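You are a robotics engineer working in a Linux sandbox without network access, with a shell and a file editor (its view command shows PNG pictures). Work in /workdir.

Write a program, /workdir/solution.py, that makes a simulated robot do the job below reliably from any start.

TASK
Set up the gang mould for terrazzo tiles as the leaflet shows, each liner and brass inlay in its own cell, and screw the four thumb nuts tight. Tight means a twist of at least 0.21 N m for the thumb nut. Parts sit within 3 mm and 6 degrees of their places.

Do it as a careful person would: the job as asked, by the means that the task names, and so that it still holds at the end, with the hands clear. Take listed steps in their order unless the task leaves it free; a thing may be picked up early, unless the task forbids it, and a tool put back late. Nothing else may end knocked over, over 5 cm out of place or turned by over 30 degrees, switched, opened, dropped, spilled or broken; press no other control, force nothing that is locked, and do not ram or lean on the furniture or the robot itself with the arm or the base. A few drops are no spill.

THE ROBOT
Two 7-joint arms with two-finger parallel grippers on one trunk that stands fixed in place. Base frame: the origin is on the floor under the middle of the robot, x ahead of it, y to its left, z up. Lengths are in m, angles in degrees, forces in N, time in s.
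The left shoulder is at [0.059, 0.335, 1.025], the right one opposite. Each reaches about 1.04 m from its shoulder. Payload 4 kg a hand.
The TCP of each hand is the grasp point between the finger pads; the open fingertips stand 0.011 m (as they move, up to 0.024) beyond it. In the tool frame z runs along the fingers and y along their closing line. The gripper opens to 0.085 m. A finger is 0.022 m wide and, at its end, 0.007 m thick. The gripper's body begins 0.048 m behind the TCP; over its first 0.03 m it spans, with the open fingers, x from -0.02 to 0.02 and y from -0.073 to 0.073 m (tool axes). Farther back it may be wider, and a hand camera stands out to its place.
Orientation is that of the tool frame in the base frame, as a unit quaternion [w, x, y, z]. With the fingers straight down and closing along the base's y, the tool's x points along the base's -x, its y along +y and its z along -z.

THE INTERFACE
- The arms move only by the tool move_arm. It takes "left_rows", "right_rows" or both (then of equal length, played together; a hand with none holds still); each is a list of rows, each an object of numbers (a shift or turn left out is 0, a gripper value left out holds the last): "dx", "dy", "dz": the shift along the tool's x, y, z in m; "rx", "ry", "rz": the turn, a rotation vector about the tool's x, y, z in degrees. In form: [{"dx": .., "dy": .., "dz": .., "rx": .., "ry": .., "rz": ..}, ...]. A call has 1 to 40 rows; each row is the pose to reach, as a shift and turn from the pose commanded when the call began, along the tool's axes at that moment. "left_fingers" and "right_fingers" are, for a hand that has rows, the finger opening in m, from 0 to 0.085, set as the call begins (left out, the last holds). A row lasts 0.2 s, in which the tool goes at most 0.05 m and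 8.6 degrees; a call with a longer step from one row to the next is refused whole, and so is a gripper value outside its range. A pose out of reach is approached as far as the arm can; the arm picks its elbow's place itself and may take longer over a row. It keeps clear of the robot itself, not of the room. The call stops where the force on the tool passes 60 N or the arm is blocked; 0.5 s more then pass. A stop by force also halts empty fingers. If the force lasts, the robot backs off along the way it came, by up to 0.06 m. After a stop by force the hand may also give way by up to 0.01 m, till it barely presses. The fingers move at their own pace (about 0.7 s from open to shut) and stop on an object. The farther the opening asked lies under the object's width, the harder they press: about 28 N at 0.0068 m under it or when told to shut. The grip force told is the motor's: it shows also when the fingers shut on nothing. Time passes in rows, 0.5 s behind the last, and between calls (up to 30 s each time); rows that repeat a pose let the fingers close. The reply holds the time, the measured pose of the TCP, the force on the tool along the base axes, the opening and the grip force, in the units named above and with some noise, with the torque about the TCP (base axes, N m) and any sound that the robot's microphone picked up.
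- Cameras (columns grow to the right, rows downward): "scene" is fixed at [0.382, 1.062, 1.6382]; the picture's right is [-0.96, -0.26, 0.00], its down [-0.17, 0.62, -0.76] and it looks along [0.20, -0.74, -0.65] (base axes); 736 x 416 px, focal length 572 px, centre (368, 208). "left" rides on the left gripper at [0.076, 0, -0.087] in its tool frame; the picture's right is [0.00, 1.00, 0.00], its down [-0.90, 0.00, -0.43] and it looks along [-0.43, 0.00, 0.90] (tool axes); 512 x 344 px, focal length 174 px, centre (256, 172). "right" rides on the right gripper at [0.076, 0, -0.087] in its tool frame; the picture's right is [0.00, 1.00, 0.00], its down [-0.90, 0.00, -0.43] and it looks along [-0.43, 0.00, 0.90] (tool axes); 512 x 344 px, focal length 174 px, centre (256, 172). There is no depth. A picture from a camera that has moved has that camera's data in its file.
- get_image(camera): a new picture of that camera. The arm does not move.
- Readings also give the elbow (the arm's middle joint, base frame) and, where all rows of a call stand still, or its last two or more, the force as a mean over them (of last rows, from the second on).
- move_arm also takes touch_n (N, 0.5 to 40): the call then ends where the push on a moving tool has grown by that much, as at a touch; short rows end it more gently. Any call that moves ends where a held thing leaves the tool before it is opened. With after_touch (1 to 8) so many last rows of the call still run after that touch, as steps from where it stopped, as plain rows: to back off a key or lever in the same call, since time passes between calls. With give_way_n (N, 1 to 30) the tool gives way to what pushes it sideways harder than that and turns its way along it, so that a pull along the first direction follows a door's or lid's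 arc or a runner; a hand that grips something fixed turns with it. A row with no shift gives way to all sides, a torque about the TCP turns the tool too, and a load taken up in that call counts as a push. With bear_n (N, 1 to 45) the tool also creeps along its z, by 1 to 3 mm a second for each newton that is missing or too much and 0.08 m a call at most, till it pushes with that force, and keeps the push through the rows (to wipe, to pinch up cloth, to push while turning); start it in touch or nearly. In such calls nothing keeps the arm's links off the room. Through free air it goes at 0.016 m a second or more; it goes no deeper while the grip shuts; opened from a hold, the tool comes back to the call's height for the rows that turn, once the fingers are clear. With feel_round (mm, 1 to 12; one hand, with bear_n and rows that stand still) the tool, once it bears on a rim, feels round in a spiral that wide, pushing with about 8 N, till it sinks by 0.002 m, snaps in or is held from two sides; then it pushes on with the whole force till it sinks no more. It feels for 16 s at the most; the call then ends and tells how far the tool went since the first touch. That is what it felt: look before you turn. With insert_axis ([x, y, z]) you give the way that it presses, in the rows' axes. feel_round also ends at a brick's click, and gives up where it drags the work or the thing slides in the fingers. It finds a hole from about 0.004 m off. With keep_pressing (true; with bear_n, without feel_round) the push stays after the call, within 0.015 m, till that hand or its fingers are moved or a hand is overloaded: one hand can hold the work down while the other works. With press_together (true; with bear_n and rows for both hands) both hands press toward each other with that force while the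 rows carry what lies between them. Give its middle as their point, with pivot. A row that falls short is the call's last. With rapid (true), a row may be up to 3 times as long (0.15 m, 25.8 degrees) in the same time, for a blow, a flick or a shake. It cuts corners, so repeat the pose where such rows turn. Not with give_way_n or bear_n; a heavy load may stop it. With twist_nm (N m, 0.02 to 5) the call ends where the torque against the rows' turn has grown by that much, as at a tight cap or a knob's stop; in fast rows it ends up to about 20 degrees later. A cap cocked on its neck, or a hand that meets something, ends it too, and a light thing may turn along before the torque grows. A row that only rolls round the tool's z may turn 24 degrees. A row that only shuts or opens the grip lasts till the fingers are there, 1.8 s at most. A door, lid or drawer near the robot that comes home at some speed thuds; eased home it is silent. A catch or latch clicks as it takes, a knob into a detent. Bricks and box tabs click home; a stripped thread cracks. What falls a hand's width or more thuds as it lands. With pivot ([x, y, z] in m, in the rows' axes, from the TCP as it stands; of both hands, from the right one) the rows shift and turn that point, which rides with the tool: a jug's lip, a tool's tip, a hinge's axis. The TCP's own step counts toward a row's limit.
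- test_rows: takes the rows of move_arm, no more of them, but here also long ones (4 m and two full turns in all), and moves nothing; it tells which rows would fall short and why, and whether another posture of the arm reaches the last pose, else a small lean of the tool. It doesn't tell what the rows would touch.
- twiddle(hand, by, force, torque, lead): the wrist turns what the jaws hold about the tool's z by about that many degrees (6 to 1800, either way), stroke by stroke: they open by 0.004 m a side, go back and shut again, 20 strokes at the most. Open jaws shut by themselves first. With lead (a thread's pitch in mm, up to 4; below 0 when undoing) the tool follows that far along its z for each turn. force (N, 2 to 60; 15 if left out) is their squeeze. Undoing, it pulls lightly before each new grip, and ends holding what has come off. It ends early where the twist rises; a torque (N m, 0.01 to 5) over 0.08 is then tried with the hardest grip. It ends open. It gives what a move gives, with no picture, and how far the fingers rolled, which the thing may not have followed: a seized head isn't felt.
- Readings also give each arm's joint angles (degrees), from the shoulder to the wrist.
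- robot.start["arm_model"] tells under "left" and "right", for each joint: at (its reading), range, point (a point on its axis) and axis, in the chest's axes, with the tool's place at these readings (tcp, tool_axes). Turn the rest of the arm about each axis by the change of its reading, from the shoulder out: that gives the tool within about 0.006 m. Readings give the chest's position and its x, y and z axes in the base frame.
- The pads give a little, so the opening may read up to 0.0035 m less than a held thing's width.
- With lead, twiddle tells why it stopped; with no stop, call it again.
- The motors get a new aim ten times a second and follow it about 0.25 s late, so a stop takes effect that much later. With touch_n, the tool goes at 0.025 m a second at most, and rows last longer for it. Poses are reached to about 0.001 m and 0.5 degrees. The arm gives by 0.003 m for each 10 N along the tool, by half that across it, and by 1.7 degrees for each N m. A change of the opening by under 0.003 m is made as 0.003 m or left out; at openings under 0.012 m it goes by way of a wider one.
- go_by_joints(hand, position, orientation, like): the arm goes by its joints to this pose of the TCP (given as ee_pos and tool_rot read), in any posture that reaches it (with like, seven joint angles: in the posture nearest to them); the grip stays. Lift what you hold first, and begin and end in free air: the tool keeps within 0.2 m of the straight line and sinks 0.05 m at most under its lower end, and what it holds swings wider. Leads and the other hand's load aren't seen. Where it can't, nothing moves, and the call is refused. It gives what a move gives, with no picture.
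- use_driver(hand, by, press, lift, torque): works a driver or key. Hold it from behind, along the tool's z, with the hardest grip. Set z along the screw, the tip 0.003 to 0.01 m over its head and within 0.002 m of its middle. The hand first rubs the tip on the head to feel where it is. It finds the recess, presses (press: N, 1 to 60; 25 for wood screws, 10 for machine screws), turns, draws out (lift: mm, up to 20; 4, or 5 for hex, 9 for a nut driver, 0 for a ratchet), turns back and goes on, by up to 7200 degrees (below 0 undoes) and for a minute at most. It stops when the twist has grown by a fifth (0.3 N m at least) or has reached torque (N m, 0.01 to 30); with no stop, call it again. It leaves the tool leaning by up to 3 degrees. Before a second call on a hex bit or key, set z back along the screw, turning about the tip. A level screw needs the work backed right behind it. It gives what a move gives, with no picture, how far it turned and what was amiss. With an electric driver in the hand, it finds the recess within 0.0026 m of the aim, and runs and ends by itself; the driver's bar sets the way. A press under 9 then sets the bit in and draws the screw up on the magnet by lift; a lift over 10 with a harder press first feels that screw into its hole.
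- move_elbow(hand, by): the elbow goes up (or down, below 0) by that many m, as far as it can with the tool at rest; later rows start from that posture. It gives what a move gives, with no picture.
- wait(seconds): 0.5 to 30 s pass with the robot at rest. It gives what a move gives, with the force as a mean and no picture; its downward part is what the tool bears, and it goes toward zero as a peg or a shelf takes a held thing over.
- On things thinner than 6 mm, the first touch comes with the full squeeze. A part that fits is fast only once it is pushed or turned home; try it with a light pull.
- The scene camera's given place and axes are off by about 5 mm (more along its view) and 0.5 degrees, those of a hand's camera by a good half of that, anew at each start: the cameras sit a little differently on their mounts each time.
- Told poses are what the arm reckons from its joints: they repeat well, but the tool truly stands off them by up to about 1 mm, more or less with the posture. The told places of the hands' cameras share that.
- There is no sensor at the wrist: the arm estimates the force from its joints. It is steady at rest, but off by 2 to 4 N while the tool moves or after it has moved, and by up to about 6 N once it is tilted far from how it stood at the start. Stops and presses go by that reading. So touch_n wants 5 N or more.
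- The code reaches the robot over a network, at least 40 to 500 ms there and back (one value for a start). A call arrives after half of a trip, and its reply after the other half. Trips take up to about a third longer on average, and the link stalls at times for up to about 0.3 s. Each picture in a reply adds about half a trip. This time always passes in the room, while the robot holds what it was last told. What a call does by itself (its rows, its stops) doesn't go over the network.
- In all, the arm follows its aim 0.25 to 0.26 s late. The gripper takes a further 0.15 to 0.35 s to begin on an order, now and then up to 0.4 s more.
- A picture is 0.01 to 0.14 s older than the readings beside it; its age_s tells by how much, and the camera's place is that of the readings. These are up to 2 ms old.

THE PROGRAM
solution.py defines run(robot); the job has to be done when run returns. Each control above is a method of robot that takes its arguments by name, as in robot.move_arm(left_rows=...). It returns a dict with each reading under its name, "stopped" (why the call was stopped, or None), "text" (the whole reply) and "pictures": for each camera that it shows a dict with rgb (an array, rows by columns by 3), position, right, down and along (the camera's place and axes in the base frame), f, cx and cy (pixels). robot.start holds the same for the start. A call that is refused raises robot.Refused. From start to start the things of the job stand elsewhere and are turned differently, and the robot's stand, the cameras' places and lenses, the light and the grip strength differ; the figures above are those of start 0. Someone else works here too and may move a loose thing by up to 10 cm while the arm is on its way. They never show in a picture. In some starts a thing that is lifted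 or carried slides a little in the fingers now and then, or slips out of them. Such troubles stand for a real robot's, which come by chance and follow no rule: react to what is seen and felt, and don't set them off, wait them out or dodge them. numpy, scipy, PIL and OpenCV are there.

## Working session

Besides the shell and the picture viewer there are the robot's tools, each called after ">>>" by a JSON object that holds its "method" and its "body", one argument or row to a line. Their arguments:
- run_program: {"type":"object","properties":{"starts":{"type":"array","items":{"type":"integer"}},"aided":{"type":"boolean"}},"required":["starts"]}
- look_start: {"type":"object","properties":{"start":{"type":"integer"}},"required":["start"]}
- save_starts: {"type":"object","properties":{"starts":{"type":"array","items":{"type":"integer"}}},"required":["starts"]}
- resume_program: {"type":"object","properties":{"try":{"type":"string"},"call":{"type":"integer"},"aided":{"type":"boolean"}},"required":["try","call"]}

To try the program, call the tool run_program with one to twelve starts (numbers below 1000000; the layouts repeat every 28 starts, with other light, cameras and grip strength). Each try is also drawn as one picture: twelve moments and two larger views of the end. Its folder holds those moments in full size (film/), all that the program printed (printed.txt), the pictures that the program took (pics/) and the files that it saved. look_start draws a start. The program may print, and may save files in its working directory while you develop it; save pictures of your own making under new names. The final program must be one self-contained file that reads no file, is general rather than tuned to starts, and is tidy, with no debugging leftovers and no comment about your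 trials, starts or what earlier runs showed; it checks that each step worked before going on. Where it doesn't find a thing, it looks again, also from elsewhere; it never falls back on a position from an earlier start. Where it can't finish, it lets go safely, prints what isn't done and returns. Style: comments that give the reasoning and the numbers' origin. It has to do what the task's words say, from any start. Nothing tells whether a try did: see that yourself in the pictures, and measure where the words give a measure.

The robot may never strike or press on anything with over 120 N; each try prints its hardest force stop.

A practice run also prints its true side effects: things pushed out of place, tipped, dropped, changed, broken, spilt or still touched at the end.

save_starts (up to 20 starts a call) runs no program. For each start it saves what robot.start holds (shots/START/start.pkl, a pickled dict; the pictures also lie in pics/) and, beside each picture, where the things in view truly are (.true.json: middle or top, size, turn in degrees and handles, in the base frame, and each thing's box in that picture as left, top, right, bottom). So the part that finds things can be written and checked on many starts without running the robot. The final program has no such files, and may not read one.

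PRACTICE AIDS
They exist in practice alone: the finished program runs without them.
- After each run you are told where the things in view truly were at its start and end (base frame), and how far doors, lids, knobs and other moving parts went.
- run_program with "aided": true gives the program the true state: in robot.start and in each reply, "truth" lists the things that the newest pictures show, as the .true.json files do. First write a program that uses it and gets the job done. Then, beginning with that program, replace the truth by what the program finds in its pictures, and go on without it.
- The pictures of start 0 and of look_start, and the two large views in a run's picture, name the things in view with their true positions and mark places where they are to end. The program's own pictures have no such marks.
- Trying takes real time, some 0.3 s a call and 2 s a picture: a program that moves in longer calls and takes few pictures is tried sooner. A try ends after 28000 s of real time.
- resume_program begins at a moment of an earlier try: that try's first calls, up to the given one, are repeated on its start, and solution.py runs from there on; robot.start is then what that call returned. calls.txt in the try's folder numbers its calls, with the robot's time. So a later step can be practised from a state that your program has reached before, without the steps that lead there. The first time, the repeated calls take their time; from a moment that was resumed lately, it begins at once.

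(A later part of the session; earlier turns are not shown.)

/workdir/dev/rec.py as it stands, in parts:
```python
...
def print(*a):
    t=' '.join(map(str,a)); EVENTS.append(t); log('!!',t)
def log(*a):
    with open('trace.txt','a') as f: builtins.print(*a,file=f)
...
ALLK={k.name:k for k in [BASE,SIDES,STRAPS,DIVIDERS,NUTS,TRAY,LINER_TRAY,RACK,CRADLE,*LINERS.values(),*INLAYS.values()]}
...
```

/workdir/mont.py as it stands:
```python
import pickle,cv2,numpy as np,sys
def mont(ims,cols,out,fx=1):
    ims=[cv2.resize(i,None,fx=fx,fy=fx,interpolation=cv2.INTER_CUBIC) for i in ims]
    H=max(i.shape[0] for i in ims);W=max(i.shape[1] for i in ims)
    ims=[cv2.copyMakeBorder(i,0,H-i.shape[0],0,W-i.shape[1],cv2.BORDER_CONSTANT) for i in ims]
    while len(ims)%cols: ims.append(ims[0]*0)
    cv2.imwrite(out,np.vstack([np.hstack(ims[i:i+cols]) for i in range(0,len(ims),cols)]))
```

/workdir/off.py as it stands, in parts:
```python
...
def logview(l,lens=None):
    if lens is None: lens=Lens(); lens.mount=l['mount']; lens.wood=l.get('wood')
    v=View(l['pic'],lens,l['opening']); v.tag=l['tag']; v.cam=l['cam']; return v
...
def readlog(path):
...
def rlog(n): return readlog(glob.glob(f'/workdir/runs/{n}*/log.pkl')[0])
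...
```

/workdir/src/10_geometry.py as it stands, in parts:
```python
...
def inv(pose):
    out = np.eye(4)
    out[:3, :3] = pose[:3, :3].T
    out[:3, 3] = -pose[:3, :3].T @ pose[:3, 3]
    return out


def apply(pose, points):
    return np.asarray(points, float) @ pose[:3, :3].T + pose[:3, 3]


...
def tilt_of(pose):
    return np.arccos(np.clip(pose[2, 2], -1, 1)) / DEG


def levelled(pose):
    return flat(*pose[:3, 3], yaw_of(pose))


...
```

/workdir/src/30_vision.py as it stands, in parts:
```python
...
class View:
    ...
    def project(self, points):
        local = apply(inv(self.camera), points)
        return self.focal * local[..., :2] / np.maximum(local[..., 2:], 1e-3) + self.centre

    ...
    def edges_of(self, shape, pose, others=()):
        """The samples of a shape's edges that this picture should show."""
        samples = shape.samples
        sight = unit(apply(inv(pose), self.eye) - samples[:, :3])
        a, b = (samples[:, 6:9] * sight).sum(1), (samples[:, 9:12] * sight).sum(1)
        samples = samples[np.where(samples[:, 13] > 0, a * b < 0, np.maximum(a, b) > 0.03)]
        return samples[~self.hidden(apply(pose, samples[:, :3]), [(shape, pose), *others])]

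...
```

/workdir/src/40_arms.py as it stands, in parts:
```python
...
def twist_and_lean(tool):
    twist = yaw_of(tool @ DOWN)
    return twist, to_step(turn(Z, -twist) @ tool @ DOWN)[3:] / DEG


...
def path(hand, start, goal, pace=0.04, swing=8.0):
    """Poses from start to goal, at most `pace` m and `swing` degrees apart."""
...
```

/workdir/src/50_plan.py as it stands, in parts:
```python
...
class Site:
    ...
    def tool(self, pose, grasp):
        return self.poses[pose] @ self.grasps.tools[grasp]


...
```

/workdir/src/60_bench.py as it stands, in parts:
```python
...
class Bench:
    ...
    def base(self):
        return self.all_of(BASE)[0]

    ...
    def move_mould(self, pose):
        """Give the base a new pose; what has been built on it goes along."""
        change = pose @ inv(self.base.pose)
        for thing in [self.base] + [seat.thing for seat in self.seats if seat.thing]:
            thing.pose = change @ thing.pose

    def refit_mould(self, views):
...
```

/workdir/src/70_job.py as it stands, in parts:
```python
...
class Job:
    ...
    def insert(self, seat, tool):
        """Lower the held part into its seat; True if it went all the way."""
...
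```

```bash
cd /workdir && cat src/40_arms.py src/50_plan.py
```

```text
# ---------------------------------------------------------------------------
# The arms
# ---------------------------------------------------------------------------

HANDS = ("left", "right")
SIGN = {"left": 1, "right": -1}          # the right arm is the left one's mirror image
DOWN = turn(Y, 180)                      # fingers down, camera toward the robot
UPPER_ARM, FOREARM, WRIST = 0.4208, 0.3143, 0.3095   # lengths, from the arm model
REACH = 0.731                            # shoulder to wrist, with the elbow still bent by 12 degrees
OPEN = 0.085


def shoulder(hand):
    return np.array([0.06, 0.33 * SIGN[hand], 1.025])


def posture(hand, tools):
    """For tool poses (one or many): shoulder-to-wrist distance and joint angles, elbow up."""
    mirror = np.array([1, SIGN[hand], 1])
    axes = tools[..., :3, :3] * mirror * mirror[:, None]
    way = (tools[..., :3, 3] - WRIST * tools[..., :3, 2] - shoulder(hand)) * mirror
    stretch = np.linalg.norm(way, axis=-1)
    span = np.clip(stretch, 0.2, UPPER_ARM + FOREARM - 1e-4)
    heading = np.arctan2(way[..., 1], way[..., 0])
    lift = np.arccos(way[..., 2] / stretch) - np.arccos(
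        (UPPER_ARM ** 2 + span ** 2 - FOREARM ** 2) / (2 * UPPER_ARM * span))
    bend = np.arccos((span ** 2 - UPPER_ARM ** 2 - FOREARM ** 2) / (2 * UPPER_ARM * FOREARM))
    forearm = Rotation.from_euler("ZY", np.stack([heading, lift + bend], -1).reshape(-1, 2))
    wrist = np.swapaxes(forearm.as_matrix().reshape(axes.shape), -1, -2) @ axes
    joints = [-heading, lift, 0 * lift, bend, np.arctan2(wrist[..., 1, 2], wrist[..., 0, 2]),
              np.arccos(np.clip(wrist[..., 2, 2], -1, 1)), np.arctan2(-wrist[..., 2, 1], wrist[..., 2, 0])]
    return stretch, np.stack(joints, -1) / DEG


def tool_pose(position, twist, lean=np.zeros(3)):
    """Fingers down, leant by a rotation vector and then twisted about the vertical (degrees)."""
    return shift(*position) @ turn(Z, twist) @ turn(lean, 1) @ DOWN


def twist_and_lean(tool):
    twist = yaw_of(tool @ DOWN)
    return twist, to_step(turn(Z, -twist) @ tool @ DOWN)[3:] / DEG


def within_reach(hand, tool):
    """The tool pose, drawn level toward the shoulder as far as its reach demands."""
    way = tool[:3, 3] - WRIST * tool[:3, 2] - shoulder(hand)
    level = np.linalg.norm(way[:2])
    excess = level - np.sqrt(max(REACH ** 2 - way[2] ** 2, 0.01))
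    return shift(*(-way[:2] / level * excess)) @ tool if excess > 0 else tool


def path(hand, start, goal, pace=0.04, swing=8.0):
    """Poses from start to goal, at most `pace` m and `swing` degrees apart."""
    (twist, lean), (last_twist, last_lean) = twist_and_lean(start), twist_and_lean(goal)
    # The last joint cannot go round, so the twist goes the way that this joint has to.
    change = posture(hand, goal)[1] - posture(hand, start)[1]
    wanted = -SIGN[hand] * (change[6] + change[0] + 0.5 * change[4])
    twisting = wanted + wrap(last_twist - twist - wanted)
    if max(apart(start, goal) / np.array([0.1, 15])) < 1:
        twisting = wrap(twisting)
    way, leaning = goal[:3, 3] - start[:3, 3], last_lean - lean
    angle = np.hypot(np.linalg.norm(leaning), twisting)
    for count in itertools.count(int(max(np.linalg.norm(way) / pace, angle / swing)) + 1):
        poses = [within_reach(hand, tool_pose(
            start[:3, 3] + share * way, twist + share * twisting, lean + share * leaning))
            for share in np.arange(1, count + 1) / count]
        steps = np.array([apart(a, b) for a, b in zip([start] + poses, poses)])
        if (steps.max(0) < (0.049, 8.5)).all() or count > 150:   # a row's limits
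            return poses


def passable(hand, poses):
    """Whether the wrist can follow these poses: off its stops and never straight."""
    wrist = posture(hand, np.array(poses))[1][:, 4:]
    return (np.abs(wrist) < (150, 115, 168)).all() and wrist[:, 1].min() > 12 and (
        np.abs(np.diff(wrist, axis=0)) < 35).all()


def abreast(poses, point):
    """The pose on the way through the poses that is nearest to a point."""
    way = [a @ from_step(share * to_step(inv(a) @ b))
           for a, b in zip(poses, poses[1:]) for share in np.linspace(0, 1, 21)]
    return min(way, key=lambda pose: np.linalg.norm(pose[:3, 3] - point))


class Arm:
    """One arm with its gripper and camera."""

    STICK = spread(0.3, 0.3, 0.3, 0.12, 0.12, 0.12)   # how far the tool comes to rest off its aim

    def __init__(self, robot, hand, readings):
        self.robot, self.hand, self.readings = robot, hand, readings
        self.lens = Lens()
        self.resync()

    @property
    def pose(self):
        w, x, y, z = self.readings[self.hand + "_tool_rot"]
        pose = shift(*self.readings[self.hand + "_ee_pos"])
        pose[:3, :3] = Rotation.from_quat([x, y, z, w]).as_matrix()
        return pose

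    @property
    def joints(self):
        return np.array(self.readings[self.hand + "_joint angles"])

    @property
    def opening(self):
        return self.readings[self.hand + "_gripper_width"]

    @property
    def force(self):
        mean = self.readings.get(self.hand + "_mean force")
        return np.array(mean or self.readings[self.hand + "_force"])

    def note(self, reply):
        for hand in HANDS:
            self.readings.pop(hand + "_mean force", None)
        self.readings.update(reply)
        return reply["stopped"]

    def resync(self, aim=None):
        """Rows count from the commanded pose; where a call has lost track of it, take a guess."""
        self.aim, self.doubt = self.pose if aim is None else aim, np.diag((3 * self.STICK) ** 2)

    def follow(self, goal):
        """Keep track of the commanded pose over a free move, with a Kalman filter.

        Rows are relative, so a slight error of the aim's turn grows into a shift on a
        long move; and a single reading is off by as much as the joints stick.
        """
        back = inv(goal) @ self.aim
        carry = np.kron(np.eye(2), back[:3, :3])
        carry[:3, 3:] = np.cross(back[:3, 3], back[:3, :3].T).T
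        doubt = carry @ self.doubt @ carry.T + np.diag((0.3 * self.STICK) ** 2)
        gain = doubt @ np.linalg.inv(doubt + np.diag(self.STICK ** 2))
        self.aim = goal @ from_step(gain @ to_step(inv(goal) @ self.pose))
        self.doubt = doubt - gain @ doubt
        if self.is_off(goal):
            self.resync()

    def is_off(self, goal):
        return max(apart(goal, self.pose) / np.array([3 * MM, 2])) > 1

    def rows(self, poses):
        steps = [to_step(inv(self.aim) @ pose) / (1, 1, 1, DEG, DEG, DEG) for pose in poses]
        return [dict(zip(("dx", "dy", "dz", "rx", "ry", "rz"), map(float, step))) for step in steps]

    def play(self, poses, fingers=None, free=True, **options):
        """Go through the poses, one a row; returns why the arm stopped early, if it did."""
        if fingers is not None:
            options[self.hand + "_fingers"] = float(np.clip(fingers, 0.0, OPEN))
        while poses:
            # A call has 40 rows at most, and a row's rotation must stay under half a turn.
            count = next((i for i, pose in enumerate(poses[:40])
                          if apart(self.aim, pose)[1] > 170), min(len(poses), 40))
            batch, poses = poses[:count], poses[count:]
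            options[self.hand + "_rows"] = self.rows(batch)
            stopped = self.note(self.robot.move_arm(**options))
            if stopped and "touch_n" in options:   # the command stays on the way, abreast of the tool
                self.resync(abreast([self.aim] + batch, self.pose[:3, 3]))
            elif stopped or "bear_n" in options:
                self.resync()
            elif "out of reach" in self.readings["text"] and self.is_off(batch[-1]):
                self.resync()
                stopped = "the arm fell short"
            elif free and not poses:
                self.follow(batch[-1])
            else:
                self.aim = batch[-1]
            if stopped:
                return stopped
        return None

    def move(self, *goals, pace=0.04, **options):
        poses = []
        for goal in goals:
            poses += path(self.hand, poses[-1] if poses else self.aim, goal, pace)
        return self.play(poses + poses[-1:], **options)

    def press(self, *goals, pace, force):
        """A move that may end in contact; tells whether the push grew to this force."""
        return self.move(*goals, pace=pace, touch_n=force, free=False)

    def swing(self, goal):
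        """Go by the joints into the elbow-up posture, which leaves the wrist the most play."""
        goal = within_reach(self.hand, goal)
        x, y, z, w = Rotation.from_matrix(goal[:3, :3]).as_quat()
        try:
            self.note(self.robot.go_by_joints(
                hand=self.hand, position=goal[:3, 3].tolist(), orientation=[w, x, y, z],
                like=posture(self.hand, goal)[1].tolist()))
        except self.robot.Refused:
            return False
        self.resync()
        return True

    def look(self):
        picture = self.robot.get_image(camera=self.hand)["pictures"][self.hand]
        return View(picture, self.lens, self.opening)


# ---------------------------------------------------------------------------
# Planning: which hand takes a part, how, and whether it has to set it down on the way
# ---------------------------------------------------------------------------

@functools.cache
def hand_points(opening):
    """Points on the hand at an opening in whole mm, closest on the fingers."""
    points = np.concatenate([wire(solid, solid.radius / 6) for solid in hand_at(opening).solids])
    return points[points[:, 2] > -0.15]


def form_grips(name, width, y, low, high, floors):
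    faces = {"round": 12, "square": 2, "hexagon": 3}[name]
    return [(0, y, face * 180 / faces, width, low, high, floors) for face in range(faces)]


def grips_of(kind):
    """Pairs of faces to grip: place, closing direction, width, foot, top, fingertip heights (mm)."""
    if kind is SIDES:
        return [(x, 0, 90, BAR[1], 0, SIDE, (5, 12)) for x in (0, -15, 15, -28, 28)]
    if kind is STRAPS:
        return [(x, 0, 90, BAR[1], 0, STRAP, (-1.5, 1)) for x in (0, -12, 12)]
    if kind is DIVIDERS:
        return [(0, 0, 90, 7.8, 0, 41, (20, 30)), (0, 0, 0, 34, 27, 41, (29.5,))]
    if kind is NUTS:   # each pad on two teeth
        return [(0, 0, angle, 30, HUB, NUT, (3.5,)) for angle in range(15, 180, 30)]
    if kind in INLAYS.values():
        return form_grips(kind.name.split()[0], kind.size[0] / MM, 0, 0, INLAY, (4, 10))
    # A liner. Fingers hardly fit between two of them, so there it is held by its boss.
    colour = kind.colour
    boss = form_grips(FORMS[colour], BOSSES[colour], BOSS_Y, LINER, BOSS, (LINER + 1,)) if colour in FORMS else []
    return [(0, y, 0, 48.3, 0, LINER, (2,)) for y in (12, 0)] + [(0, 0, 90, 68.3, 0, LINER, (2,))] + boss


class Grasps:
    """All ways to hold a kind of part: tool poses in its frame, widths and costs.

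    The hand may lean about its closing line, which keeps the pads flat on the part
    and draws the wrist back toward the shoulder; most of the mould is out of reach
    of an upright hand. A lean above zero puts the camera on the upper side.
    """

    def __init__(self, kind):
        pad = np.array(list(itertools.product(np.arange(-10.5, 11), np.arange(0.5, PAD[1]))))
        tools, widths, costs = [], [], []
        for x, y, closing, width, foot, top, floors in grips_of(kind):
            for lean, floor in itertools.product(range(-30, 51, 5), floors):
                sin, cos = np.sin(lean * DEG), np.cos(lean * DEG)
                tip = floor + PAD[0] / 2 * abs(sin)
                along, up = pad @ (-cos, sin), tip + pad @ (sin, cos)
                touching = (up > foot) & (up < top)
                if touching.sum() < 30:
                    continue
                # The patch in which pad and part touch is centred on the grip's place.
                local = (shift(-along[touching].mean() * MM, 0, tip * MM) @ turn(Y, lean) @ DOWN
                         @ shift(z=-tip_ahead(width * MM)))
                cost = (lean / (25 if lean > 0 else 14)) ** 2 + 100 / touching.sum() + (x / 22) ** 2
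                for flip in (-90, 90):
                    tool = flat(x * MM, y * MM, 0, closing + flip) @ local
                    points = apply(tool, hand_points(round(width + 4)))
                    if min(solid.gap(points).min() for solid in kind.shape.solids) > 0.5 * MM:
                        tools.append(tool), widths.append(width * MM), costs.append(cost)
        self.tools, self.widths, self.costs = map(np.array, (tools, widths, costs))


grasps_of = functools.cache(Grasps)


def strain(hand, tools, rise, spare=4):
    """The cost of tool poses for an arm that must also get `rise` above them; inf if it can't.

    A plan keeps some mm and degrees to spare, for what a closer look will change.
    """
    stretch, joints = posture(hand, tools)
    stretch = np.maximum(stretch, posture(hand, raised(tools, rise))[0])
    roll, pitch, spin = np.moveaxis(np.abs(joints[..., 4:]), -1, 0)
    able = (stretch < REACH - spare * MM) & (tools[..., 2, 2] < -0.6)
    able &= np.max([roll - 114, 14 - pitch, pitch - 114, spin - 164], 0) < -spare
    cost = (np.maximum(stretch - 0.70, 0) / 0.03) ** 2 + (np.maximum(spin - 120, 0) / 50) ** 2
    return np.where(able, cost + (np.maximum(35 - pitch, 0) / 20) ** 2, np.inf)


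def crowding(room, tool, width, way):
    """The cost of the fingers' nearness to other things, and the play that suits them best."""
    if room.gaps(apply(tool, hand_points(round(width / MM)))).min() < 0.6 * MM:
        return np.inf, 0.0
    choice = 0.0, 0.0
    for play in (6 * MM, 4 * MM, 2.5 * MM, 1.6 * MM):   # on each side of the part
        if play <= choice[0]:
            break
        points = apply(tool, hand_points(round(min(width + 2 * play, OPEN) / MM)))
        points = points[points[:, 2] < TABLE + 0.15]
        # Heights are better known than places, so the check starts a little way up.
        track = points + np.array([3, 9, 16, 25, 36, 50])[:, None, None] * MM * way
        choice = max(choice, (min(play, room.gaps(track).min()), play))
    return ((1.8 * MM / choice[0]) ** 2 if choice[0] > 0.9 * MM else np.inf), choice[1]


def way_in(pose):
    """The direction from which the hand comes to a part: its own upright, if it stands."""
    return pose[:3, 2] if tilt_of(pose) < 50 else Z


class Site:
    """Poses of a part, with the cost of each grasp there (hand by pose by grasp).

    The check for collisions is slow, so it is made only for entries that look best.
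    """

    def __init__(self, kind, poses, room, rise=0.03):
        self.grasps, self.poses, self.room = grasps_of(kind), np.array(poses), room
        tools = self.poses[:, None] @ self.grasps.tools
        self.costs = np.array([strain(hand, tools, rise) for hand in HANDS])
        self.plays = {}

    def settled(self, pose, grasp):
        """True if this entry's cost is final already; it is made so otherwise."""
        if (pose, grasp) in self.plays:
            return True
        cost, self.plays[pose, grasp] = crowding(
            self.room, self.tool(pose, grasp), self.grasps.widths[grasp], way_in(self.poses[pose]))
        self.costs[:, pose, grasp] += cost
        return False

    def tool(self, pose, grasp):
        return self.poses[pose] @ self.grasps.tools[grasp]


class Carry:
    """One planned pick and place."""

    def __init__(self, hand, grasp, source, start, goal, end):
        self.hand, self.grip = HANDS[hand], source.grasps.tools[grasp]
        self.width, self.end, self.target = source.grasps.widths[grasp], end, goal.poses[end]
        self.sound = all([source.settled(start, grasp), goal.settled(end, grasp)])
        self.take_play, self.leave_play = source.plays[start, grasp], goal.plays[end, grasp]
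        self.cost = source.costs[hand, start, grasp] + goal.costs[hand, end, grasp] + source.grasps.costs[grasp]
        if self.sound:
            ends = [raised(tool, 0.05) for tool in (source.tool(start, grasp), goal.tool(end, grasp))]
            if not passable(self.hand, path(self.hand, *ends)):
                goal.costs[hand, end, grasp], self.sound = np.inf, False


def cheapest(costs):
    return np.unravel_index(costs.argmin(), costs.shape)


def plan_direct(source, goal):
    for _ in range(1500):
        total = source.costs + goal.costs + source.grasps.costs
        hand, end, grasp = cheapest(total)
        if not np.isfinite(total.min()):
            break
        carry = Carry(hand, grasp, source, 0, goal, end)
        if carry.sound:
            return carry
    return None


def plan_relay(source, spots, goal):
    """The first leg of the best way by one of the free spots, and the cost of both legs."""
    for _ in range(500):
        first = source.costs + spots.costs + source.grasps.costs
        second = spots.costs + goal.costs.min(1, keepdims=True) + source.grasps.costs
        total = first.min((0, 2)) + second.min((0, 2))
        spot = total.argmin()
        if not np.isfinite(total[spot]):
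            break
        there = Carry(*cheapest(first[:, spot]), source, 0, spots, spot)
        hand, grasp = cheapest(second[:, spot])
        on = Carry(hand, grasp, spots, spot, goal, goal.costs[hand, :, grasp].argmin())
        if there.sound and on.sound:
            return there, total[spot]
    return None, np.inf


def free_spots(kind, room, base):
    """Poses at which a part would stand flat and clear: on the bench, a board or the base."""
    long = kind.size[0] > 0.1
    outline = rectangle(*kind.size[:2]) if long else polygon(np.hypot(*kind.size[:2]) / 2, 4, first=45) * 1.1
    shares = np.linspace(-1, 1, 40 if long else 9)
    patch = np.array([(*(outline.max(0) * (u, v)), 0) for u in shares for v in (-1, -0.5, 0, 0.5, 1)])
    grid = np.array(list(itertools.product(np.arange(-0.36, 0.37, 0.02), np.arange(-0.18, 0.13, 0.01))))
    spots = []
    for level, yaw in itertools.product((BOARD, TABLE, base[2, 3] + PLATE * MM), (0, 90) if long else (0,)):
        places = apply(levelled(base), np.c_[grid, np.zeros(len(grid))]) * (1, 1, 0) + level * Z
        points = places[:, None] + apply(turn(Z, yaw_of(base) + yaw), patch)
        borne = ((room.gaps(points - MM * Z) < 0) & (room.gaps(points + MM * Z) > 0)).all(1)
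        borne &= points[..., 0].min(1) > FRONT + 0.02
        space = room.gaps(points + 12 * MM * Z).min(1) + room.gaps(points + 3 * MM * Z).min(1)
        for i in np.argsort(-space * borne, kind="stable")[:(borne & (space > 10 * MM)).sum()]:
            if all(np.linalg.norm(places[i] - spot[:3, 3]) > 0.05 for spot in spots):
                spots.append(flat(*places[i], yaw_of(base) + yaw))
    spots.sort(key=lambda spot: np.linalg.norm(spot[:2, 3] - base[:2, 3] + (0.05, 0)))
    return [spot @ turn(Z, yaw) for spot in spots[:16] for yaw in range(0, 360, 180 if long else 30)]


def alike(kind, pose):
    """The poses in which a part looks the same as in this one."""
    return [pose @ turn(Z, yaw) for yaw in range(0, 360, kind.period or 15)]


def plan_carry(thing, targets, rise, room, base):
    """The next carry for a part, whether it ends at a target, and the cost of the whole way."""
    source, goal = Site(thing.kind, [thing.pose], room), Site(thing.kind, targets, room, rise)
    extra = 2.0   # what setting a part down and taking it anew is worth
    direct = plan_direct(source, goal)
    cost = direct.cost if direct else np.inf
    if cost > extra + 3:
        spots = free_spots(thing.kind, room, base)
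        relay, both = plan_relay(source, Site(thing.kind, spots, room), goal) if spots else (None, cost)
        if both + extra < cost:
            return relay, False, both + extra
    return direct, True, cost


def plan_landing(hand, start, grip, width, targets, rise, room):
    """The best target for a part that is in the hand already, and the fingers' play there."""
    tools = np.array(targets) @ grip
    costs, finds = strain(hand, tools, rise, 0), []
    for i in np.argsort(costs)[:np.isfinite(costs).sum()]:
        cost, play = crowding(room, tools[i], width, Z)
        if passable(hand, path(hand, start, raised(tools[i], 0.05))):   # a tight place is left to the touch
            finds.append((-min(cost, 50) - costs[i] - apart(start, tools[i])[1] / 90, targets[i], max(play, 0.0016)))
    return best(finds)[1:] if finds else None


def plan_strokes(place, room):
    """How to turn a nut: hand, tool pose (in the nut's frame) as a stroke begins, and its angle.

    A stroke takes in whole teeth. The far nuts need a lean toward the shoulder, which turns
    away with the stroke, so their strokes are shorter.
    """
    step, strokes = 10, (120, 90, 60, 30)
    site = Site(NUTS, [place @ turn(Z, -angle) for angle in range(0, 360, step)], room)
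    for _ in range(300):
        worst = np.maximum.accumulate([np.roll(site.costs, -i, 1) for i in range(strokes[0] // step + 1)])
        total = np.array([worst[angle // step] + 300 / angle for angle in strokes]) + 3 * site.grasps.costs
        stroke, hand, first, grasp = cheapest(total)
        if not np.isfinite(total.min()):
            break
        poses = (first + np.arange(strokes[stroke] // step + 1)) % len(site.poses)
        if all([site.settled(pose, grasp) for pose in poses]):
            if passable(HANDS[hand], [site.tool(pose, grasp) for pose in poses]):
                return HANDS[hand], inv(place) @ site.tool(first, grasp), strokes[stroke]
            site.costs[hand, first, grasp] = np.inf
    return None
```

```bash
cd /workdir && cat dev/rec.py dev/full.py dev/e10.py mk.sh brief.sh tr.sh off.py t40.py t42.py t25.py t36.py
```

```text
import pickle, time, os, sys, builtins
EVENTS=[]
def print(*a):
    t=' '.join(map(str,a)); EVENTS.append(t); log('!!',t)
def log(*a):
    with open('trace.txt','a') as f: builtins.print(*a,file=f)
def summary(job):
    builtins.print('seats',sum(bool(s.thing) for s in job.bench.seats),'tight',len(job.tight),'calls',job.robot.n,'cpu',round(time.process_time()))
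    for e in EVENTS[-12:]: builtins.print(e[:150])
class Spy:
    """counts calls, logs pictures"""
    def __init__(s,robot): s.r=robot; s.start=robot.start; s.Refused=robot.Refused; s.n=0; s.last=None
    def __getattr__(s,k):
        f=getattr(s.r,k)
        def g(**kw):
            s.n+=1
            try: s.last=f(**kw)
            except s.Refused as e: print('REFUSED',k,e); raise
            return s.last
        return g
_look=Arm.look
TAG=['']; JOB=[]
def look(self,tag=None):
    pic=self.robot.get_image(camera=self.hand)
    picture=pic["pictures"][self.hand]
    small={k:v for k,v in picture.items() if k!='rgb'}; small['png']=cv2.imencode('.png',np.ascontiguousarray(picture['rgb']))[1]
    with open('log.pkl','ab') as f: pickle.dump(dict(things=[(t.kind.name,t.pose) for t in JOB[0].bench.things] if JOB else [],tag=tag or TAG[0],held=(JOB[0].hold.thing.kind.name,JOB[0].hold.grip,JOB[0].hold.sure) if JOB and JOB[0].hold else None,cam=self.hand,pic=small,mount=self.lens.mount.copy(),wood=self.lens.wood,opening=self.opening,truth=pic.get('truth'),t=self.readings['time_s'],J=self.joints,aim=self.aim,n=getattr(self.robot,'n',0)),f)
    log('  [look',self.hand[0],self.robot.n,']')
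    return View(picture, self.lens, self.opening)
Arm.look=look
np.set_printoptions(suppress=True,linewidth=200)
def pp(T): return f"[{T[0,3]*1000:.1f} {T[1,3]*1000:.1f} {T[2,3]*1000:.1f}] yaw {yaw_of(T):.1f} tilt {tilt_of(T):.1f}"
def ps(T):
    s=to_step(T); return str(np.round(np.r_[s[:3]*1000,s[3:]/DEG],2))
def state(a,tag=''):
    e=to_step(a.pose@inv(a.aim)); log(tag,a.hand[0],np.round(a.pose[:3,3]*1000,1),'e',np.round((a.pose[:3,3]-a.aim[:3,3])*1000,1),np.round(e[3:]/DEG,2),'F',np.round(a.force,1),'Tq',a.readings[a.hand+'_ft_torque'],'w',round(a.opening*1000,1),a.readings[a.hand+'_gripper_force'],'t',a.readings['time_s'],(a.readings['stopped'] or '')[:70].replace('stopped in row','').replace('the force on the tool changed by as much as was','TOUCH'),[v for k,v in a.readings.items() if 'sound' in k or 'hear' in k] or '')
def note(*w):
    log(' ',*[(pp(x) if np.linalg.norm(x[:3,3])>.2 else ps(x)) if isinstance(x,np.ndarray) and x.shape==(4,4) else (round(float(x),2) if isinstance(x,(float,np.floating)) else x) for x in w])
ALLK={k.name:k for k in [BASE,SIDES,STRAPS,DIVIDERS,NUTS,TRAY,LINER_TRAY,RACK,CRADLE,*LINERS.values(),*INLAYS.values()]}
def dump(job,name):
    b=job.bench
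    d=dict(things=[(t.kind.name,t.pose) for t in b.things],seats=[b.things.index(s.thing) if s.thing else None for s in b.seats],
           arms={h:(a.aim,a.doubt,a.lens.mount,a.lens.wood) for h,a in job.arms.items()},readings={k:v for k,v in job.readings.items() if k not in('pictures','truth')},n=job.robot.n,tight=[b.seats.index(s) for s in job.tight])
    pickle.dump(d,open(f'ck_{name}.pkl','wb')); log('== checkpoint',name,'call',job.robot.n,'t',job.readings['time_s'],'cpu',round(time.process_time()))
def restore(job,f):
    d=pickle.load(open(f,'rb')); b=job.bench
    b.things=[Thing(ALLK[n],p) for n,p in d['things']]
    for s,i in zip(b.seats,d['seats']): s.thing=None if i is None else b.things[i]
    for h,a in job.arms.items(): a.aim,a.doubt,a.lens.mount,a.lens.wood=d['arms'][h]
    job.readings.update(d['readings']); job.robot.n=d['n']; job.tight=[b.seats[i] for i in d.get('tight',[])]
def devjob(robot,f=None):
    r=Spy(robot); st=r.start
    if f: r.start=dict(pickle.load(open(f,'rb'))['readings'])
    job=Job(r); JOB.append(job)
    if f: restore(job,f)
    return job
def run(robot):
    job=devjob(robot)
    try: job.work()
    except Trouble as e: print('GIVE UP',e)
    except Exception:
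        import traceback; traceback.print_exc(file=sys.stdout)
    job.finish()
    summary(job)
def run(robot):
    job=devjob(robot,'/workdir/runs/021_start7/ck_base.pkl')
    bench=job.bench; seat=bench.seats[0]; height=seat.entry+0.008
    job.fetch(seat); hold=job.hold; arm=hold.arm
    place=bench.place_of(seat)
    target,play,view=job.line_up([place],height); bench.refit_mould([view])
    tool=bench.place_of(seat)@hold.grip
    def S(tag):
        arm.note(job.robot.wait(seconds=0.5)); state(arm,tag+' %.1f'%((arm.pose[2,3]-tool[2,3])*1000))
    for h in (48,45,43,41,39,37,35,33,31):
        arm.play([raised(tool,h*MM)]*2,free=False); S('h%d'%h)
    v=arm.look(); hold.sure=False; g=hold.grip; hold.refit(v); hold.grip=g; bench.refit_mould([v])
    log(arm.readings['text'])
    arm.move(raised(tool,0.052),pace=0.004)
    spot=bench.base.pose@flat(0,-0.02,PLATE*MM,180); tool=spot@hold.grip
    arm.move(raised(tool,0.052)); arm.move(raised(tool,0.008),pace=0.005)
    for h in (6,4,3,2,1,0,-1,-2):
        arm.play([raised(tool,h*MM)]*2,free=False); S('s%d'%h)
    v=arm.look(); hold.refit(v)
cd /workdir; cat src/*.py dev/rec.py "$@" > solution.py; python3 -c "import ast;ast.parse(open('solution.py').read())"
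# condensed view of a printed.txt
sed -E 's/ Tq \[[^]]*\]//; s/ e \[[^]]*\] \[[^]]*\]//; s/ \(.* hand\)//; s/the force on the tool changed.*/TOUCH/; s/ +/ /g; s/ t [0-9.]+//' "$1" | grep -v '^ *$' | cut -c1-140
# tr.sh RUN FROM TO : condensed trace without strokes
bash brief.sh runs/$1/trace.txt | grep -v 'found\|^stroke' | sed -n "/$2/,/$3/p" | sed -E 's/ F \[[^]]*\]//; s/: it sank and bears.*/ SANK/; s/ cpu.*//' | awk '/look/{printf "%s", $3 " "; next}{print}' | cut -c1-130
import pickle,glob,sys
def lib(files=None):
    g={}
    for f in sorted(glob.glob('/workdir/src/*.py')):
        exec(compile(open(f).read(),f,'exec'),g)
    return g
globals().update(lib())
from mont import mont
def toolpose(st,h):
    q=st[h+'_tool_rot']; T=shift(*st[h+'_ee_pos']); T[:3,:3]=Rotation.from_quat([q[1],q[2],q[3],q[0]]).as_matrix(); return T
def oldview(l,mount=np.eye(4)):
    h=l['cam']; return View(l['pic'],mount,toolpose(l['state'],h),l['state'][h+'_gripper_width'])
def draw(view,things,fx=3,others=(),crop=None,hand=False,pad=15):
    im=cv2.resize(np.ascontiguousarray(view.rgb[...,::-1]),None,fx=fx,fy=fx,interpolation=cv2.INTER_CUBIC)
    allp=[]
    for i,(sh,po) in enumerate(things):
        s=view.edges_of(sh,po,[t for j,t in enumerate(things) if j!=i]+list(others))
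        if not len(s): continue
        px=view.project(apply(po,s[:,:3])); allp.append(px)
        for u in (px+.5)*fx-.5: cv2.circle(im,(int(round(u[0]*16)),int(round(u[1]*16))),8 if fx<4 else 14,(255,0,255),-1,cv2.LINE_AA,4)
    if hand:
        for so in hand_shape(view.opening).in_view:
            px=view.project(apply(view.tool,so.corners)); hull=cv2.convexHull(np.clip((px+.5)*fx-.5,-5e3,5e3).astype(np.int32))
            cv2.polylines(im,[hull],True,(0,255,0),1)
    if crop and allp:
        a=np.vstack(allp); lo=np.maximum(a.min(0)-pad,0)*fx; hi=(a.max(0)+pad)*fx
        im=im[int(lo[1]):int(hi[1]),int(lo[0]):int(hi[0])]
    return im
def pp(T): 
    return f"[{T[0,3]*1000:.2f} {T[1,3]*1000:.2f} {T[2,3]*1000:.2f}] yaw {yaw_of(T):.2f} tilt {tilt_of(T):.2f}"
def ps(T):
    s=to_step(T); return str(np.round(np.r_[s[:3]*1000,s[3:]/DEG],2))
def dimfit(make,d0,poses,viewsets,loose,others=(),mountfree=False,mount=np.eye(4),iters=(4,3,2,2,2),sig=2.0):
    """make(dims)->Shape with constant sample count is not guaranteed, so use per-iteration numeric derivative via nearest sample index"""
    from scipy.optimize import least_squares
    names=list(d0); d=np.array([d0[k] for k in names],float); dinit=d.copy(); poses=list(poses); exp=list(poses)
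    for reach in iters:
        sh=make(dict(zip(names,d))); D=[]
        for k in range(len(d)):
            for e in (1e-3,-1e-3):
                dd=d.copy(); dd[k]+=e; s2=make(dict(zip(names,dd)))
                if len(s2.samples)==len(sh.samples): break
            D.append((s2.samples[:,:3]-sh.samples[:,:3])/e)
        D=np.stack(D,-1)
        sh.samples=np.c_[sh.samples,np.arange(len(sh.samples))]
        n=len(d)+6*len(poses)+6; A=np.zeros((n,n)); b=np.zeros(n); tot=0;L=0;sq=0
        for i,(po,views) in enumerate(zip(poses,viewsets)):
            sl=slice(len(d)+6*i,len(d)+6*i+6); A[sl,sl]+=np.diag(loose**-2.); b[sl]-=to_step(inv(exp[i])@po)/loose**2
            for v in views:
                s=v.edges_of(sh,po,others)
                if not len(s): continue
                m=Matches(v,s,po,reach); pts,miss,w=m.errors(po,reach*0.35); g=m.gradient(pts)
                J=np.zeros((len(s),n)); J[:,:len(d)]=np.einsum('ni,nik->nk',g@po[:3,:3],D[s[:,14].astype(int)])
                J[:,sl]=lever(pts,g,po)
                if mountfree: J[:,-6:]=-lever(pts,g,v.camera)
                A+=J.T@(J*w[:,None]); b-=J.T@(miss*w); tot+=w.sum(); L+=m.length.sum(); sq+=(w*miss**2).sum()
        pm=spread(3,3,3,.4,.4,.4)**-2.; A[-6:,-6:]+=np.diag(pm)
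        if mountfree: b[-6:]-=pm*to_step(mount)
        A[:len(d),:len(d)]+=np.eye(len(d))/sig**2; b[:len(d)]-=(d-dinit)/sig**2
        x=np.linalg.solve(A,b); d+=x[:len(d)]
        for i in range(len(poses)): poses[i]=poses[i]@from_step(x[len(d)+6*i:len(d)+6*i+6])
        if mountfree:
            mount=mount@from_step(x[-6:])
            for vs in viewsets:
                for v in vs: v.lens.mount=mount
    sd=np.sqrt(np.diag(np.linalg.inv(A)))[:len(d)]
    print(' '.join(f'{k}={v:.2f}({s:.2f})' for k,v,s in zip(names,d,sd)),'| support %.2f rms %.2f'%(tot/L,np.sqrt(sq/tot)))
    return dict(zip(names,d)),poses,mount
def logview(l,lens=None):
    if lens is None: lens=Lens(); lens.mount=l['mount']; lens.wood=l.get('wood')
    v=View(l['pic'],lens,l['opening']); v.tag=l['tag']; v.cam=l['cam']; return v
def loadlog(n): return pickle.load(open(glob.glob(f'/workdir/runs/{n:03d}_*/log.pkl')[0],'rb'))

SURV={int(f.split('start')[1].split('/')[0]):f for f in sorted(glob.glob('/workdir/runs/00[89]_*/log.pkl'))}
def surv(s): return pickle.load(open(SURV[s],'rb'))

def survviews(s):
    le={h:Lens() for h in HANDS}; V=[logview(l,le[l['cam']]) for l in surv(s)]
    for h in HANDS: le[h].learn_wood([v for v in V if v.cam==h and v.tag=='survey'])
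    for h in HANDS: fit_mount([v for v in V if v.cam==h and v.tag=='survey'])
    return V

def readlog(path):
    L=[]
    with open(path,'rb') as f:
        while True:
            try: l=pickle.load(f)
            except EOFError: return L
            if isinstance(l,list): return l
            if 'pic' in l: l['pic']['rgb']=cv2.imdecode(l['pic']['png'],1)
            L.append(l)
np.set_printoptions(suppress=True,linewidth=200)
SURV.pop(8); SURV.pop(24)
for f in sorted(glob.glob('/workdir/runs/0[1-9]*_start*/log.pkl')+glob.glob('/workdir/runs/[1-9]*_start*/log.pkl')):
    s=int(f.split('start')[1].split('/')[0])
    if 'resume' not in f and s not in SURV: SURV[s]=f
def surv(s): return [l for l in readlog(SURV[s])[:16] if l['tag'] in ('survey','cal')]
ALLK={k.name:k for k in [BASE,SIDES,STRAPS,DIVIDERS,NUTS,TRAY,LINER_TRAY,RACK,CRADLE,*LINERS.values(),*INLAYS.values()]}
def rlog(n): return readlog(glob.glob(f'/workdir/runs/{n}*/log.pkl')[0])
def world(l,boards=False): return [(ALLK[n].shape,p) for n,p in l['things'] if boards or ALLK[n].colour!='wood']
def loadck(f):
    d=pickle.load(open(f,'rb')); b=Bench()
    b.things=[Thing(ALLK[n],p) for n,p in d['things']]
    for s,i in zip(b.seats,d['seats']): s.thing=None if i is None else b.things[i]
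    return b
from off import *
import sys
# usage: t40.py RUN call[,call..] [fx] [raw]: draw next entry's things on this picture
L=rlog(sys.argv[1]); calls=[int(c) for c in sys.argv[2].split(',')]; fx=int(sys.argv[3]) if len(sys.argv)>3 else 2
ims=[]
for c in calls:
    i=[k for k,l in enumerate(L) if l['n']==c][0]
    v=logview(L[i]); ims.append(draw(v,[] if len(sys.argv)>4 else world(L[min(i+1,len(L)-1)]),fx))
mont(ims,1 if len(ims)<3 else 2,'v/a.png')
from off import *
import re
# held lines where the first fit did not win, or the change is large
for d in sorted(glob.glob(f'runs/{sys.argv[1]}_*')):
    seat='';n=0
    for line in open(d+'/trace.txt'):
        w=line.split()
        if not w: continue
        if w[0]=='plan': seat=line.split('plan')[1].split(' True')[0].split(' False')[0].strip()
        if w[0]=='[look': n=w[2]
        if w[0]=='held':
            sc=[float(x) for x in line.split('[')[0].split()[1:]]; v=np.array([float(x) for x in line.split('[')[1].strip(' ]\n').split()])
            if np.argmax(sc) or abs(v[0])>2 or abs(v[2])>1.5 or abs(v[4])>1.5 or max(sc)<0.25: print(d[5:],n,seat,sc,v[[0,2,4]])
from off import *
from truth import truth
import time
KN={'gang mould base':BASE,'slotted side':SIDES,'clamp strap':STRAPS,'divider':DIVIDERS,'thumb nut':NUTS,**{k.name:k for k in LINERS.values()},**{k.name:k for k in INLAYS.values()}}
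G=Bench.find.__globals__; _id=G['identify']; ALL=[]
def ident(k,*a):
    r=_id(k,*a); ALL.append((k,*r)); return r
G['identify']=ident
for s in map(int,sys.argv[1:]):
    V=[v for v in survviews(s) if v.tag=='survey']; b=Bench(); sc={}; t0=time.time(); ALL.clear()
    G['note']=lambda *a:sc.setdefault(a[1],[]).append(round(a[2],2)) if a[0]=='found' else None
    b.find_all(V); GROUPS=LARGE+SMALL
    bad=[]
    for t in truth(s%28):
        C=b.all_of(KN[t['name']])
        if not C: continue
        c=min(C,key=lambda c:np.linalg.norm(c.middle-t['centre'])); d=np.linalg.norm(c.middle-t['centre'])*1e3
        if d>3.3 or abs(tilt_of(c.pose)-t['tilt'])>4: bad.append((t['name'],float(round(d,1)),round(tilt_of(c.pose)),t['tilt']))
    false={}
    for k,m,p in ALL:
        if all(np.linalg.norm(t.pose[:3,3]-p[:3,3])>.005 for t in b.all_of(k)): false[k.name]=max(false.get(k.name,0),m)
    pickle.dump([(t.kind.name,t.pose) for t in b.things],open(f'found_{s}.pkl','wb'))
    print(s,len(b.things),[k.name for G_ in GROUPS for k in b.missing(G_)],bad,round(time.time()-t0),'\n   ',' '.join(f"{k[:3]} {min(v)*100:.0f}/{false.get(k,0)*100:.0f}" for k,v in sorted(sc.items())),flush=True)
from off import *
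import time
for s in map(int,sys.argv[1:]):
    b=Bench(); b.things=[Thing(ALLK[n],p) for n,p in pickle.load(open(f'found_{s}.pkl','rb'))]; t0=time.time()
    g=working_place(b.base.pose,b.room(b.base)); out=[pp(g)[:22]+' %.0f'%yaw_of(g)]; b.move_mould(g)
    for seat in b.seats:
        txt=seat.name[:3]
        for leg in range(4):
            targets=alike(seat.kind,raised(b.place_of(seat),seat.rest))
            plans=[(*plan_carry(t,targets,seat.entry+.005,b.room(t),b.base.pose),t) for t in b.loose(seat.kind)]
            c,direct,cost,t=min(plans,key=lambda p:p[2])
            if not c: txt+=' NONE!!!'; t.pose=b.place_of(seat); seat.thing=t; break
            txt+=f" {c.hand[0]}{twist_and_lean(c.grip)[1][1]:.0f}/{cost:.0f}"
            if direct:
                h=max(seat.entry+.008,.022)
                if not plan_landing(c.hand,aloft(t.pose@c.grip),c.grip,c.width,targets,h-seat.rest,b.room(t)): txt+=' NOLAND!!!'
            t.pose=c.target
            if direct: seat.thing=t; t.pose=raised(t.pose,-seat.rest); break
        if seat.kind is NUTS:
            p=plan_strokes(b.place_of(seat),b.room(t)); txt+=f" S{p[0][0]}{twist_and_lean(p[1])[1][1]:.0f}x{p[2]}" if p else ' NOSTROKE!!!'
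        out.append(txt)
    print(s,' | '.join(out),round(time.time()-t0),flush=True)
```

```bash
cd /workdir && python3 - <<'E'
import re
s=open('src/60_bench.py').read()
s=s.replace('''        change = pose @ inv(self.base.pose)
        for thing in [self.base] + [seat.thing for seat in self.seats if seat.thing]:
            thing.pose = change @ thing.pose
''','''        change, self.base.pose = pose @ inv(self.base.pose), pose
        for seat in self.seats:
            if seat.thing:
                seat.thing.pose = change @ seat.thing.pose
''')
open('src/60_bench.py','w').write(s)
s=open('dev/rec.py').read()
s=s.replace("    for h,a in job.arms.items(): a.aim,a.doubt,a.lens.mount","    for t in [b.base]+[s.thing for s in b.seats if s.thing]: t.pose=levelled(t.pose)\n    for h,a in job.arms.items(): a.aim,a.doubt,a.lens.mount")
open('dev/rec.py','w').write(s)
E
cat > t43.py <<'E'
from off import *
# held looks: prior and posterior error against truth
KN={'strap':'clamp strap'}
def tr(l,name,mid):
    C=[t for t in l['truth'] or [] if t['name'].startswith(KN.get(name,name))]
    if not C: return None
    t=min(C,key=lambda t:np.linalg.norm(np.array(t['centre'])-mid))
    return t if np.linalg.norm(np.array(t['centre'])-mid)<.04 else None
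if __name__=='__main__':
  for d in sorted(glob.glob(f'runs/{sys.argv[1]}_*')):
    L=readlog(d+'/log.pkl')
    for i,l in enumerate(L[:-1]):
        if not l.get('held'): continue
        name,grip,sure=l['held']; k=ALLK[name]; v=logview(l); pose=v.tool@inv(grip); mid=apply(pose,k.middle)
        t=tr(l,name,mid)
        if t is None: print(d[9:],l['n'],name,'no truth'); continue
        e=(np.array(t['centre'])-mid)*1000; el=v.tool[:3,:3].T@e
        if np.abs(el).max()>2.2 or abs(t['tilt']-tilt_of(pose))>2.5 or len(sys.argv)>2: print(d[9:],l['n'],name,'sure' if sure else '',el.round(1),'tilt model %.1f true %.1f'%(tilt_of(pose),t['tilt']),'lean %.0f'%twist_and_lean(grip)[1][1],'w %.1f'%(l['opening']*1000))
E
python3 t43.py 023; python3 - <<'E'
import sys; sys.path.insert(0,'/workdir')
from off import *
L=rlog('023_start2'); l=[l for l in L if l['n']==177][0]; print([t['name'] for t in l['truth']]); print(l['truth'][0])
E
```

```text
start0 120 red liner  [-2.4  0.5  0.7] tilt model 0.2 true 1.0 lean -0 w 28.4
start0 157 yellow liner no truth
start0 361 thumb nut no truth
start0 478 thumb nut no truth
start0 578 thumb nut no truth
start0 580 thumb nut no truth
start0 708 thumb nut no truth
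start1 112 red liner sure [-2.3  0.  -0.2] tilt model 0.3 true 0.0 lean 5 w 48.4
start1 180 yellow liner no truth
start1 182 yellow liner no truth
start1 198 round inlay sure [-3.1 -0.   1.1] tilt model 0.0 true 0.0 lean 15 w 33.7
start1 381 thumb nut no truth
start1 482 thumb nut no truth
start1 587 thumb nut no truth
start1 726 thumb nut no truth
start1 728 thumb nut no truth
start2 143 blue liner sure [-2.6  0.5 -0.4] tilt model 0.4 true 0.0 lean -0 w 24.8
start2 160 yellow liner no truth
start2 177 round inlay sure [-2.5  0.3 -0.7] tilt model 0.1 true 0.0 lean 15 w 34.5
start2 179 round inlay  [ 2.3  0.1 -1.8] tilt model 0.1 true 14.0 lean 29 w 34.1
start2 196 square inlay  [-2.4  0.1  1.3] tilt model 0.1 true 1.0 lean 5 w 30.4
start2 214 hexagon inlay sure [-2.5  0.1 -0.4] tilt model 0.2 true 0.0 lean 0 w 32.4
start2 350 thumb nut no truth
start2 455 thumb nut no truth
start2 566 thumb nut no truth
start2 671 thumb nut no truth
start3 176 yellow liner no truth
start3 232 hexagon inlay  [-2.2  1.   2.4] tilt model 0.3 true 3.0 lean 9 w 32.5
start3 240 hexagon inlay  [-2.2  1.   1.9] tilt model 0.1 true 3.0 lean 9 w 32.5
start3 248 hexagon inlay  [-2.4  0.8  2.4] tilt model 0.2 true 0.0 lean 11 w 32.5
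start3 258 hexagon inlay  [-1.8  1.3  2.4] tilt model 0.2 true 0.0 lean 11 w 32.5
start3 314 divider sure [-0.5  1.2  2.4] tilt model 0.1 true 1.0 lean 15 w 8.0
start3 331 divider sure [-1.6  1.4  4. ] tilt model 0.3 true 2.0 lean 10 w 8.0
start3 340 divider  [-3.6  0.4  3.1] tilt model 0.6 true 1.0 lean 10 w 8.0
start3 348 divider  [-6.3  1.   1.1] tilt model 0.3 true 12.0 lean 10 w 8.0
start3 431 strap sure [-2.4  0.8 -0.6] tilt model 0.3 true 0.0 lean 20 w 30.0
start3 467 thumb nut no truth
start3 572 thumb nut no truth
start3 576 thumb nut no truth
start3 584 thumb nut no truth
start3 588 thumb nut no truth
start3 594 thumb nut no truth
start8 170 blue liner  [-2.5 -1.5 -2.6] tilt model 0.2 true 23.0 lean 5 w 25.1
start8 172 blue liner  [ 0.9 -1.7 -0.1] tilt model 0.1 true 3.0 lean 25 w 25.1
start8 190 yellow liner no truth
start8 241 hexagon inlay  [ 2.5 -1.6 -2.6] tilt model 0.2 true 7.0 lean 35 w 32.7
start8 326 divider  [5.6 0.9 1.9] tilt model 0.3 true 14.0 lean 35 w 33.8
start8 394 thumb nut no truth
start8 495 thumb nut no truth
start8 642 thumb nut no truth
start8 753 thumb nut no truth
['gang mould base', 'slotted side', 'clamp strap', 'slotted side', 'clamp strap', 'divider', 'divider', 'divider', 'divider', 'divider', 'round inlay', 'red liner', 'square inlay', 'blue liner', 'green liner', 'hexagon inlay']
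{'name': 'gang mould base', 'centre': [0.713, 0.016, 0.767], 'size': [0.28, 0.15, 0.055], 'yaw': -87.0, 'tilt': 0, 'foot_top_z': [0.74, 0.795]}
```

```bash
cd /workdir && bash tr.sh 023_start8 'plan divider 5' 'checkpoint 13' | head -30; bash tr.sh 023_start2 'plan round inlay' 'checkpoint 6' | head -30; cat > t44.py <<'E'
from off import *
# t44.py RUN calls : prior (green) and next-entry (magenta) held model
L=rlog(sys.argv[1]); ims=[]
for c in map(int,sys.argv[2].split(',')):
    i=[k for k,l in enumerate(L) if l['n']==c][0]; l=L[i]; v=logview(l); name,grip,sure=l['held']; k=ALLK[name]
    im=cv2.resize(np.ascontiguousarray(v.rgb[...,::-1]),None,fx=4,fy=4,interpolation=cv2.INTER_CUBIC); raw=im.copy(); P=[]
    gs=[grip]+([L[i+1]['held'][1]] if L[i+1].get('held') else [])
    for g,col in zip(gs,((0,255,0),(255,0,255))):
        po=v.tool@inv(g); px=v.project(apply(po,v.edges_of(k.shape,po)[:,:3])); P.append(px)
        for u in (px+.5)*4-.5: cv2.circle(im,(int(u[0]*16),int(u[1]*16)),16,col,-1,cv2.LINE_AA,4)
    a=np.vstack(P); lo=(np.maximum(a.min(0)-25,0)*4).astype(int); hi=((a.max(0)+25)*4).astype(int)
    ims+=[x[lo[1]:hi[1],lo[0]:hi[0]] for x in (raw,im)]
mont(ims,2,'v/a.png')
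E
python3 t44.py 023_start8 324,326
```

```text
 plan divider 5 right True 1.96 20.0 34.0 6.0 6.0
316  confirm divider 0.4 0.35 [-1.8 -1.83 0. 0. 0. -0.02]
gripped 34.0 r [ 779.6 -295.5 804.6] w 33.8 19.6 
324  held 0.47 0.33 0.45 0.47 [ 1.66 0. -2.24 -0. -14.87 0.01]
326  held 0.46 0.38 0.43 [ 0.03 -0. -0.89 -0. 0.2 0.03]
 mould 0.53 0.33 205 [ 1.15 1.14 0.02 -0. -0.01 -0.2 ]
down 25.7 r [732.8 23.9 832.9] w 33.8 19.4 12: TOUCH
felt -4.1 [1. 9.3] r [734.2 33.4 803.1] w 33.8 19.4 3 SANK
332  mould 0.38 0.38 129 [ 0.3 -0.16 0. 0. -0. 0.29]
 seated divider 5 0.07 0.35 114 [ 0. -0.6 -0.02 1.1 0. -0.08]
== checkpoint 13 call 332
 plan round inlay right True 0.9 15.0 33.59 6.0 6.0
169  confirm round inlay 0.43 0.37 0.19 0.3 [-1.17 -0.05 0. 0. 0. 0. ]
gripped 33.6 r [ 605.7 -331.1 778.3] w 34.5 33.5 
177  held 0.18 0.16 0.18 0.18 [ 3.9 0.29 -3.1 -0.04 -14.36 0. ]
179  held 0.16 0.12 0.11 [ 0.15 -0.1 0.61 0. 0.21 -0. ]
 mould 0.53 0.53 1983 [-0.29 -0.35 0.42 0.02 0.03 0.06]
 seated red liner 0.55 0.59 146 [-0.07 -0.17 0.01 0. -0. 0.29]
down 7.3 r [697.5 101.7 797.9] w 34.1 33.9 9: TOUCH
felt -3.0 [-3.9 1. ] r [693.1 102.6 787.6] w 33.5 33.7 3 SANK
185  mould 0.56 0.56 1936 [-0.19 0.17 0.25 0.02 -0.01 -0.06]
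 seated round inlay 0.52 0.52 201 [-1.53 -0.31 0.14 0.07 -0.46 0.01]
== checkpoint 6 call 185
```

View /workdir/v/a.png

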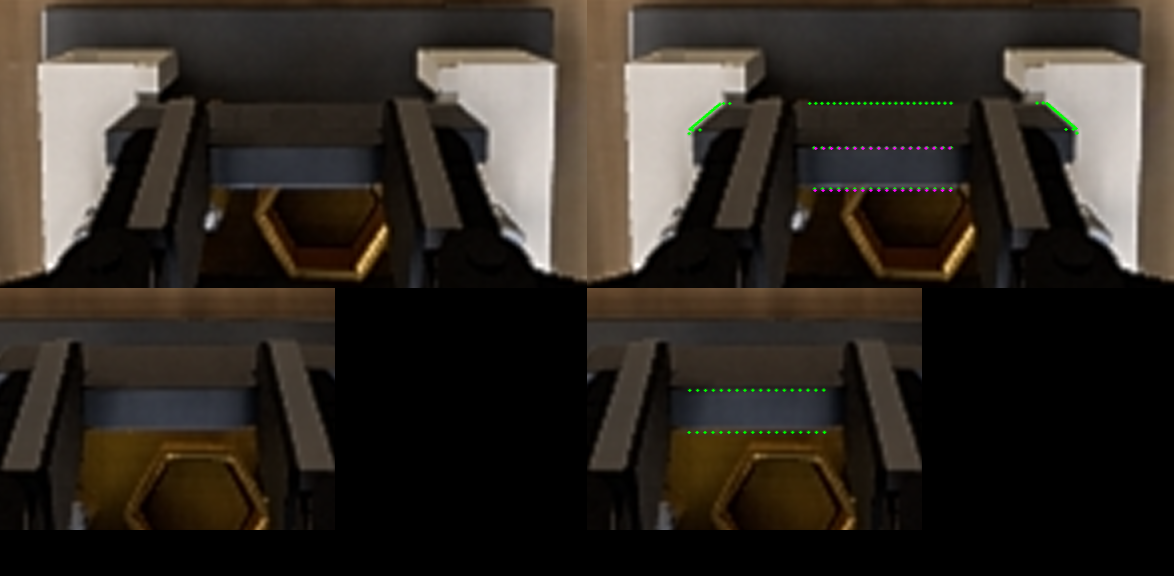

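```bash
cd /workdir && python3 t44.py 023_start2 177,179,196
```

```text
(no output)
```

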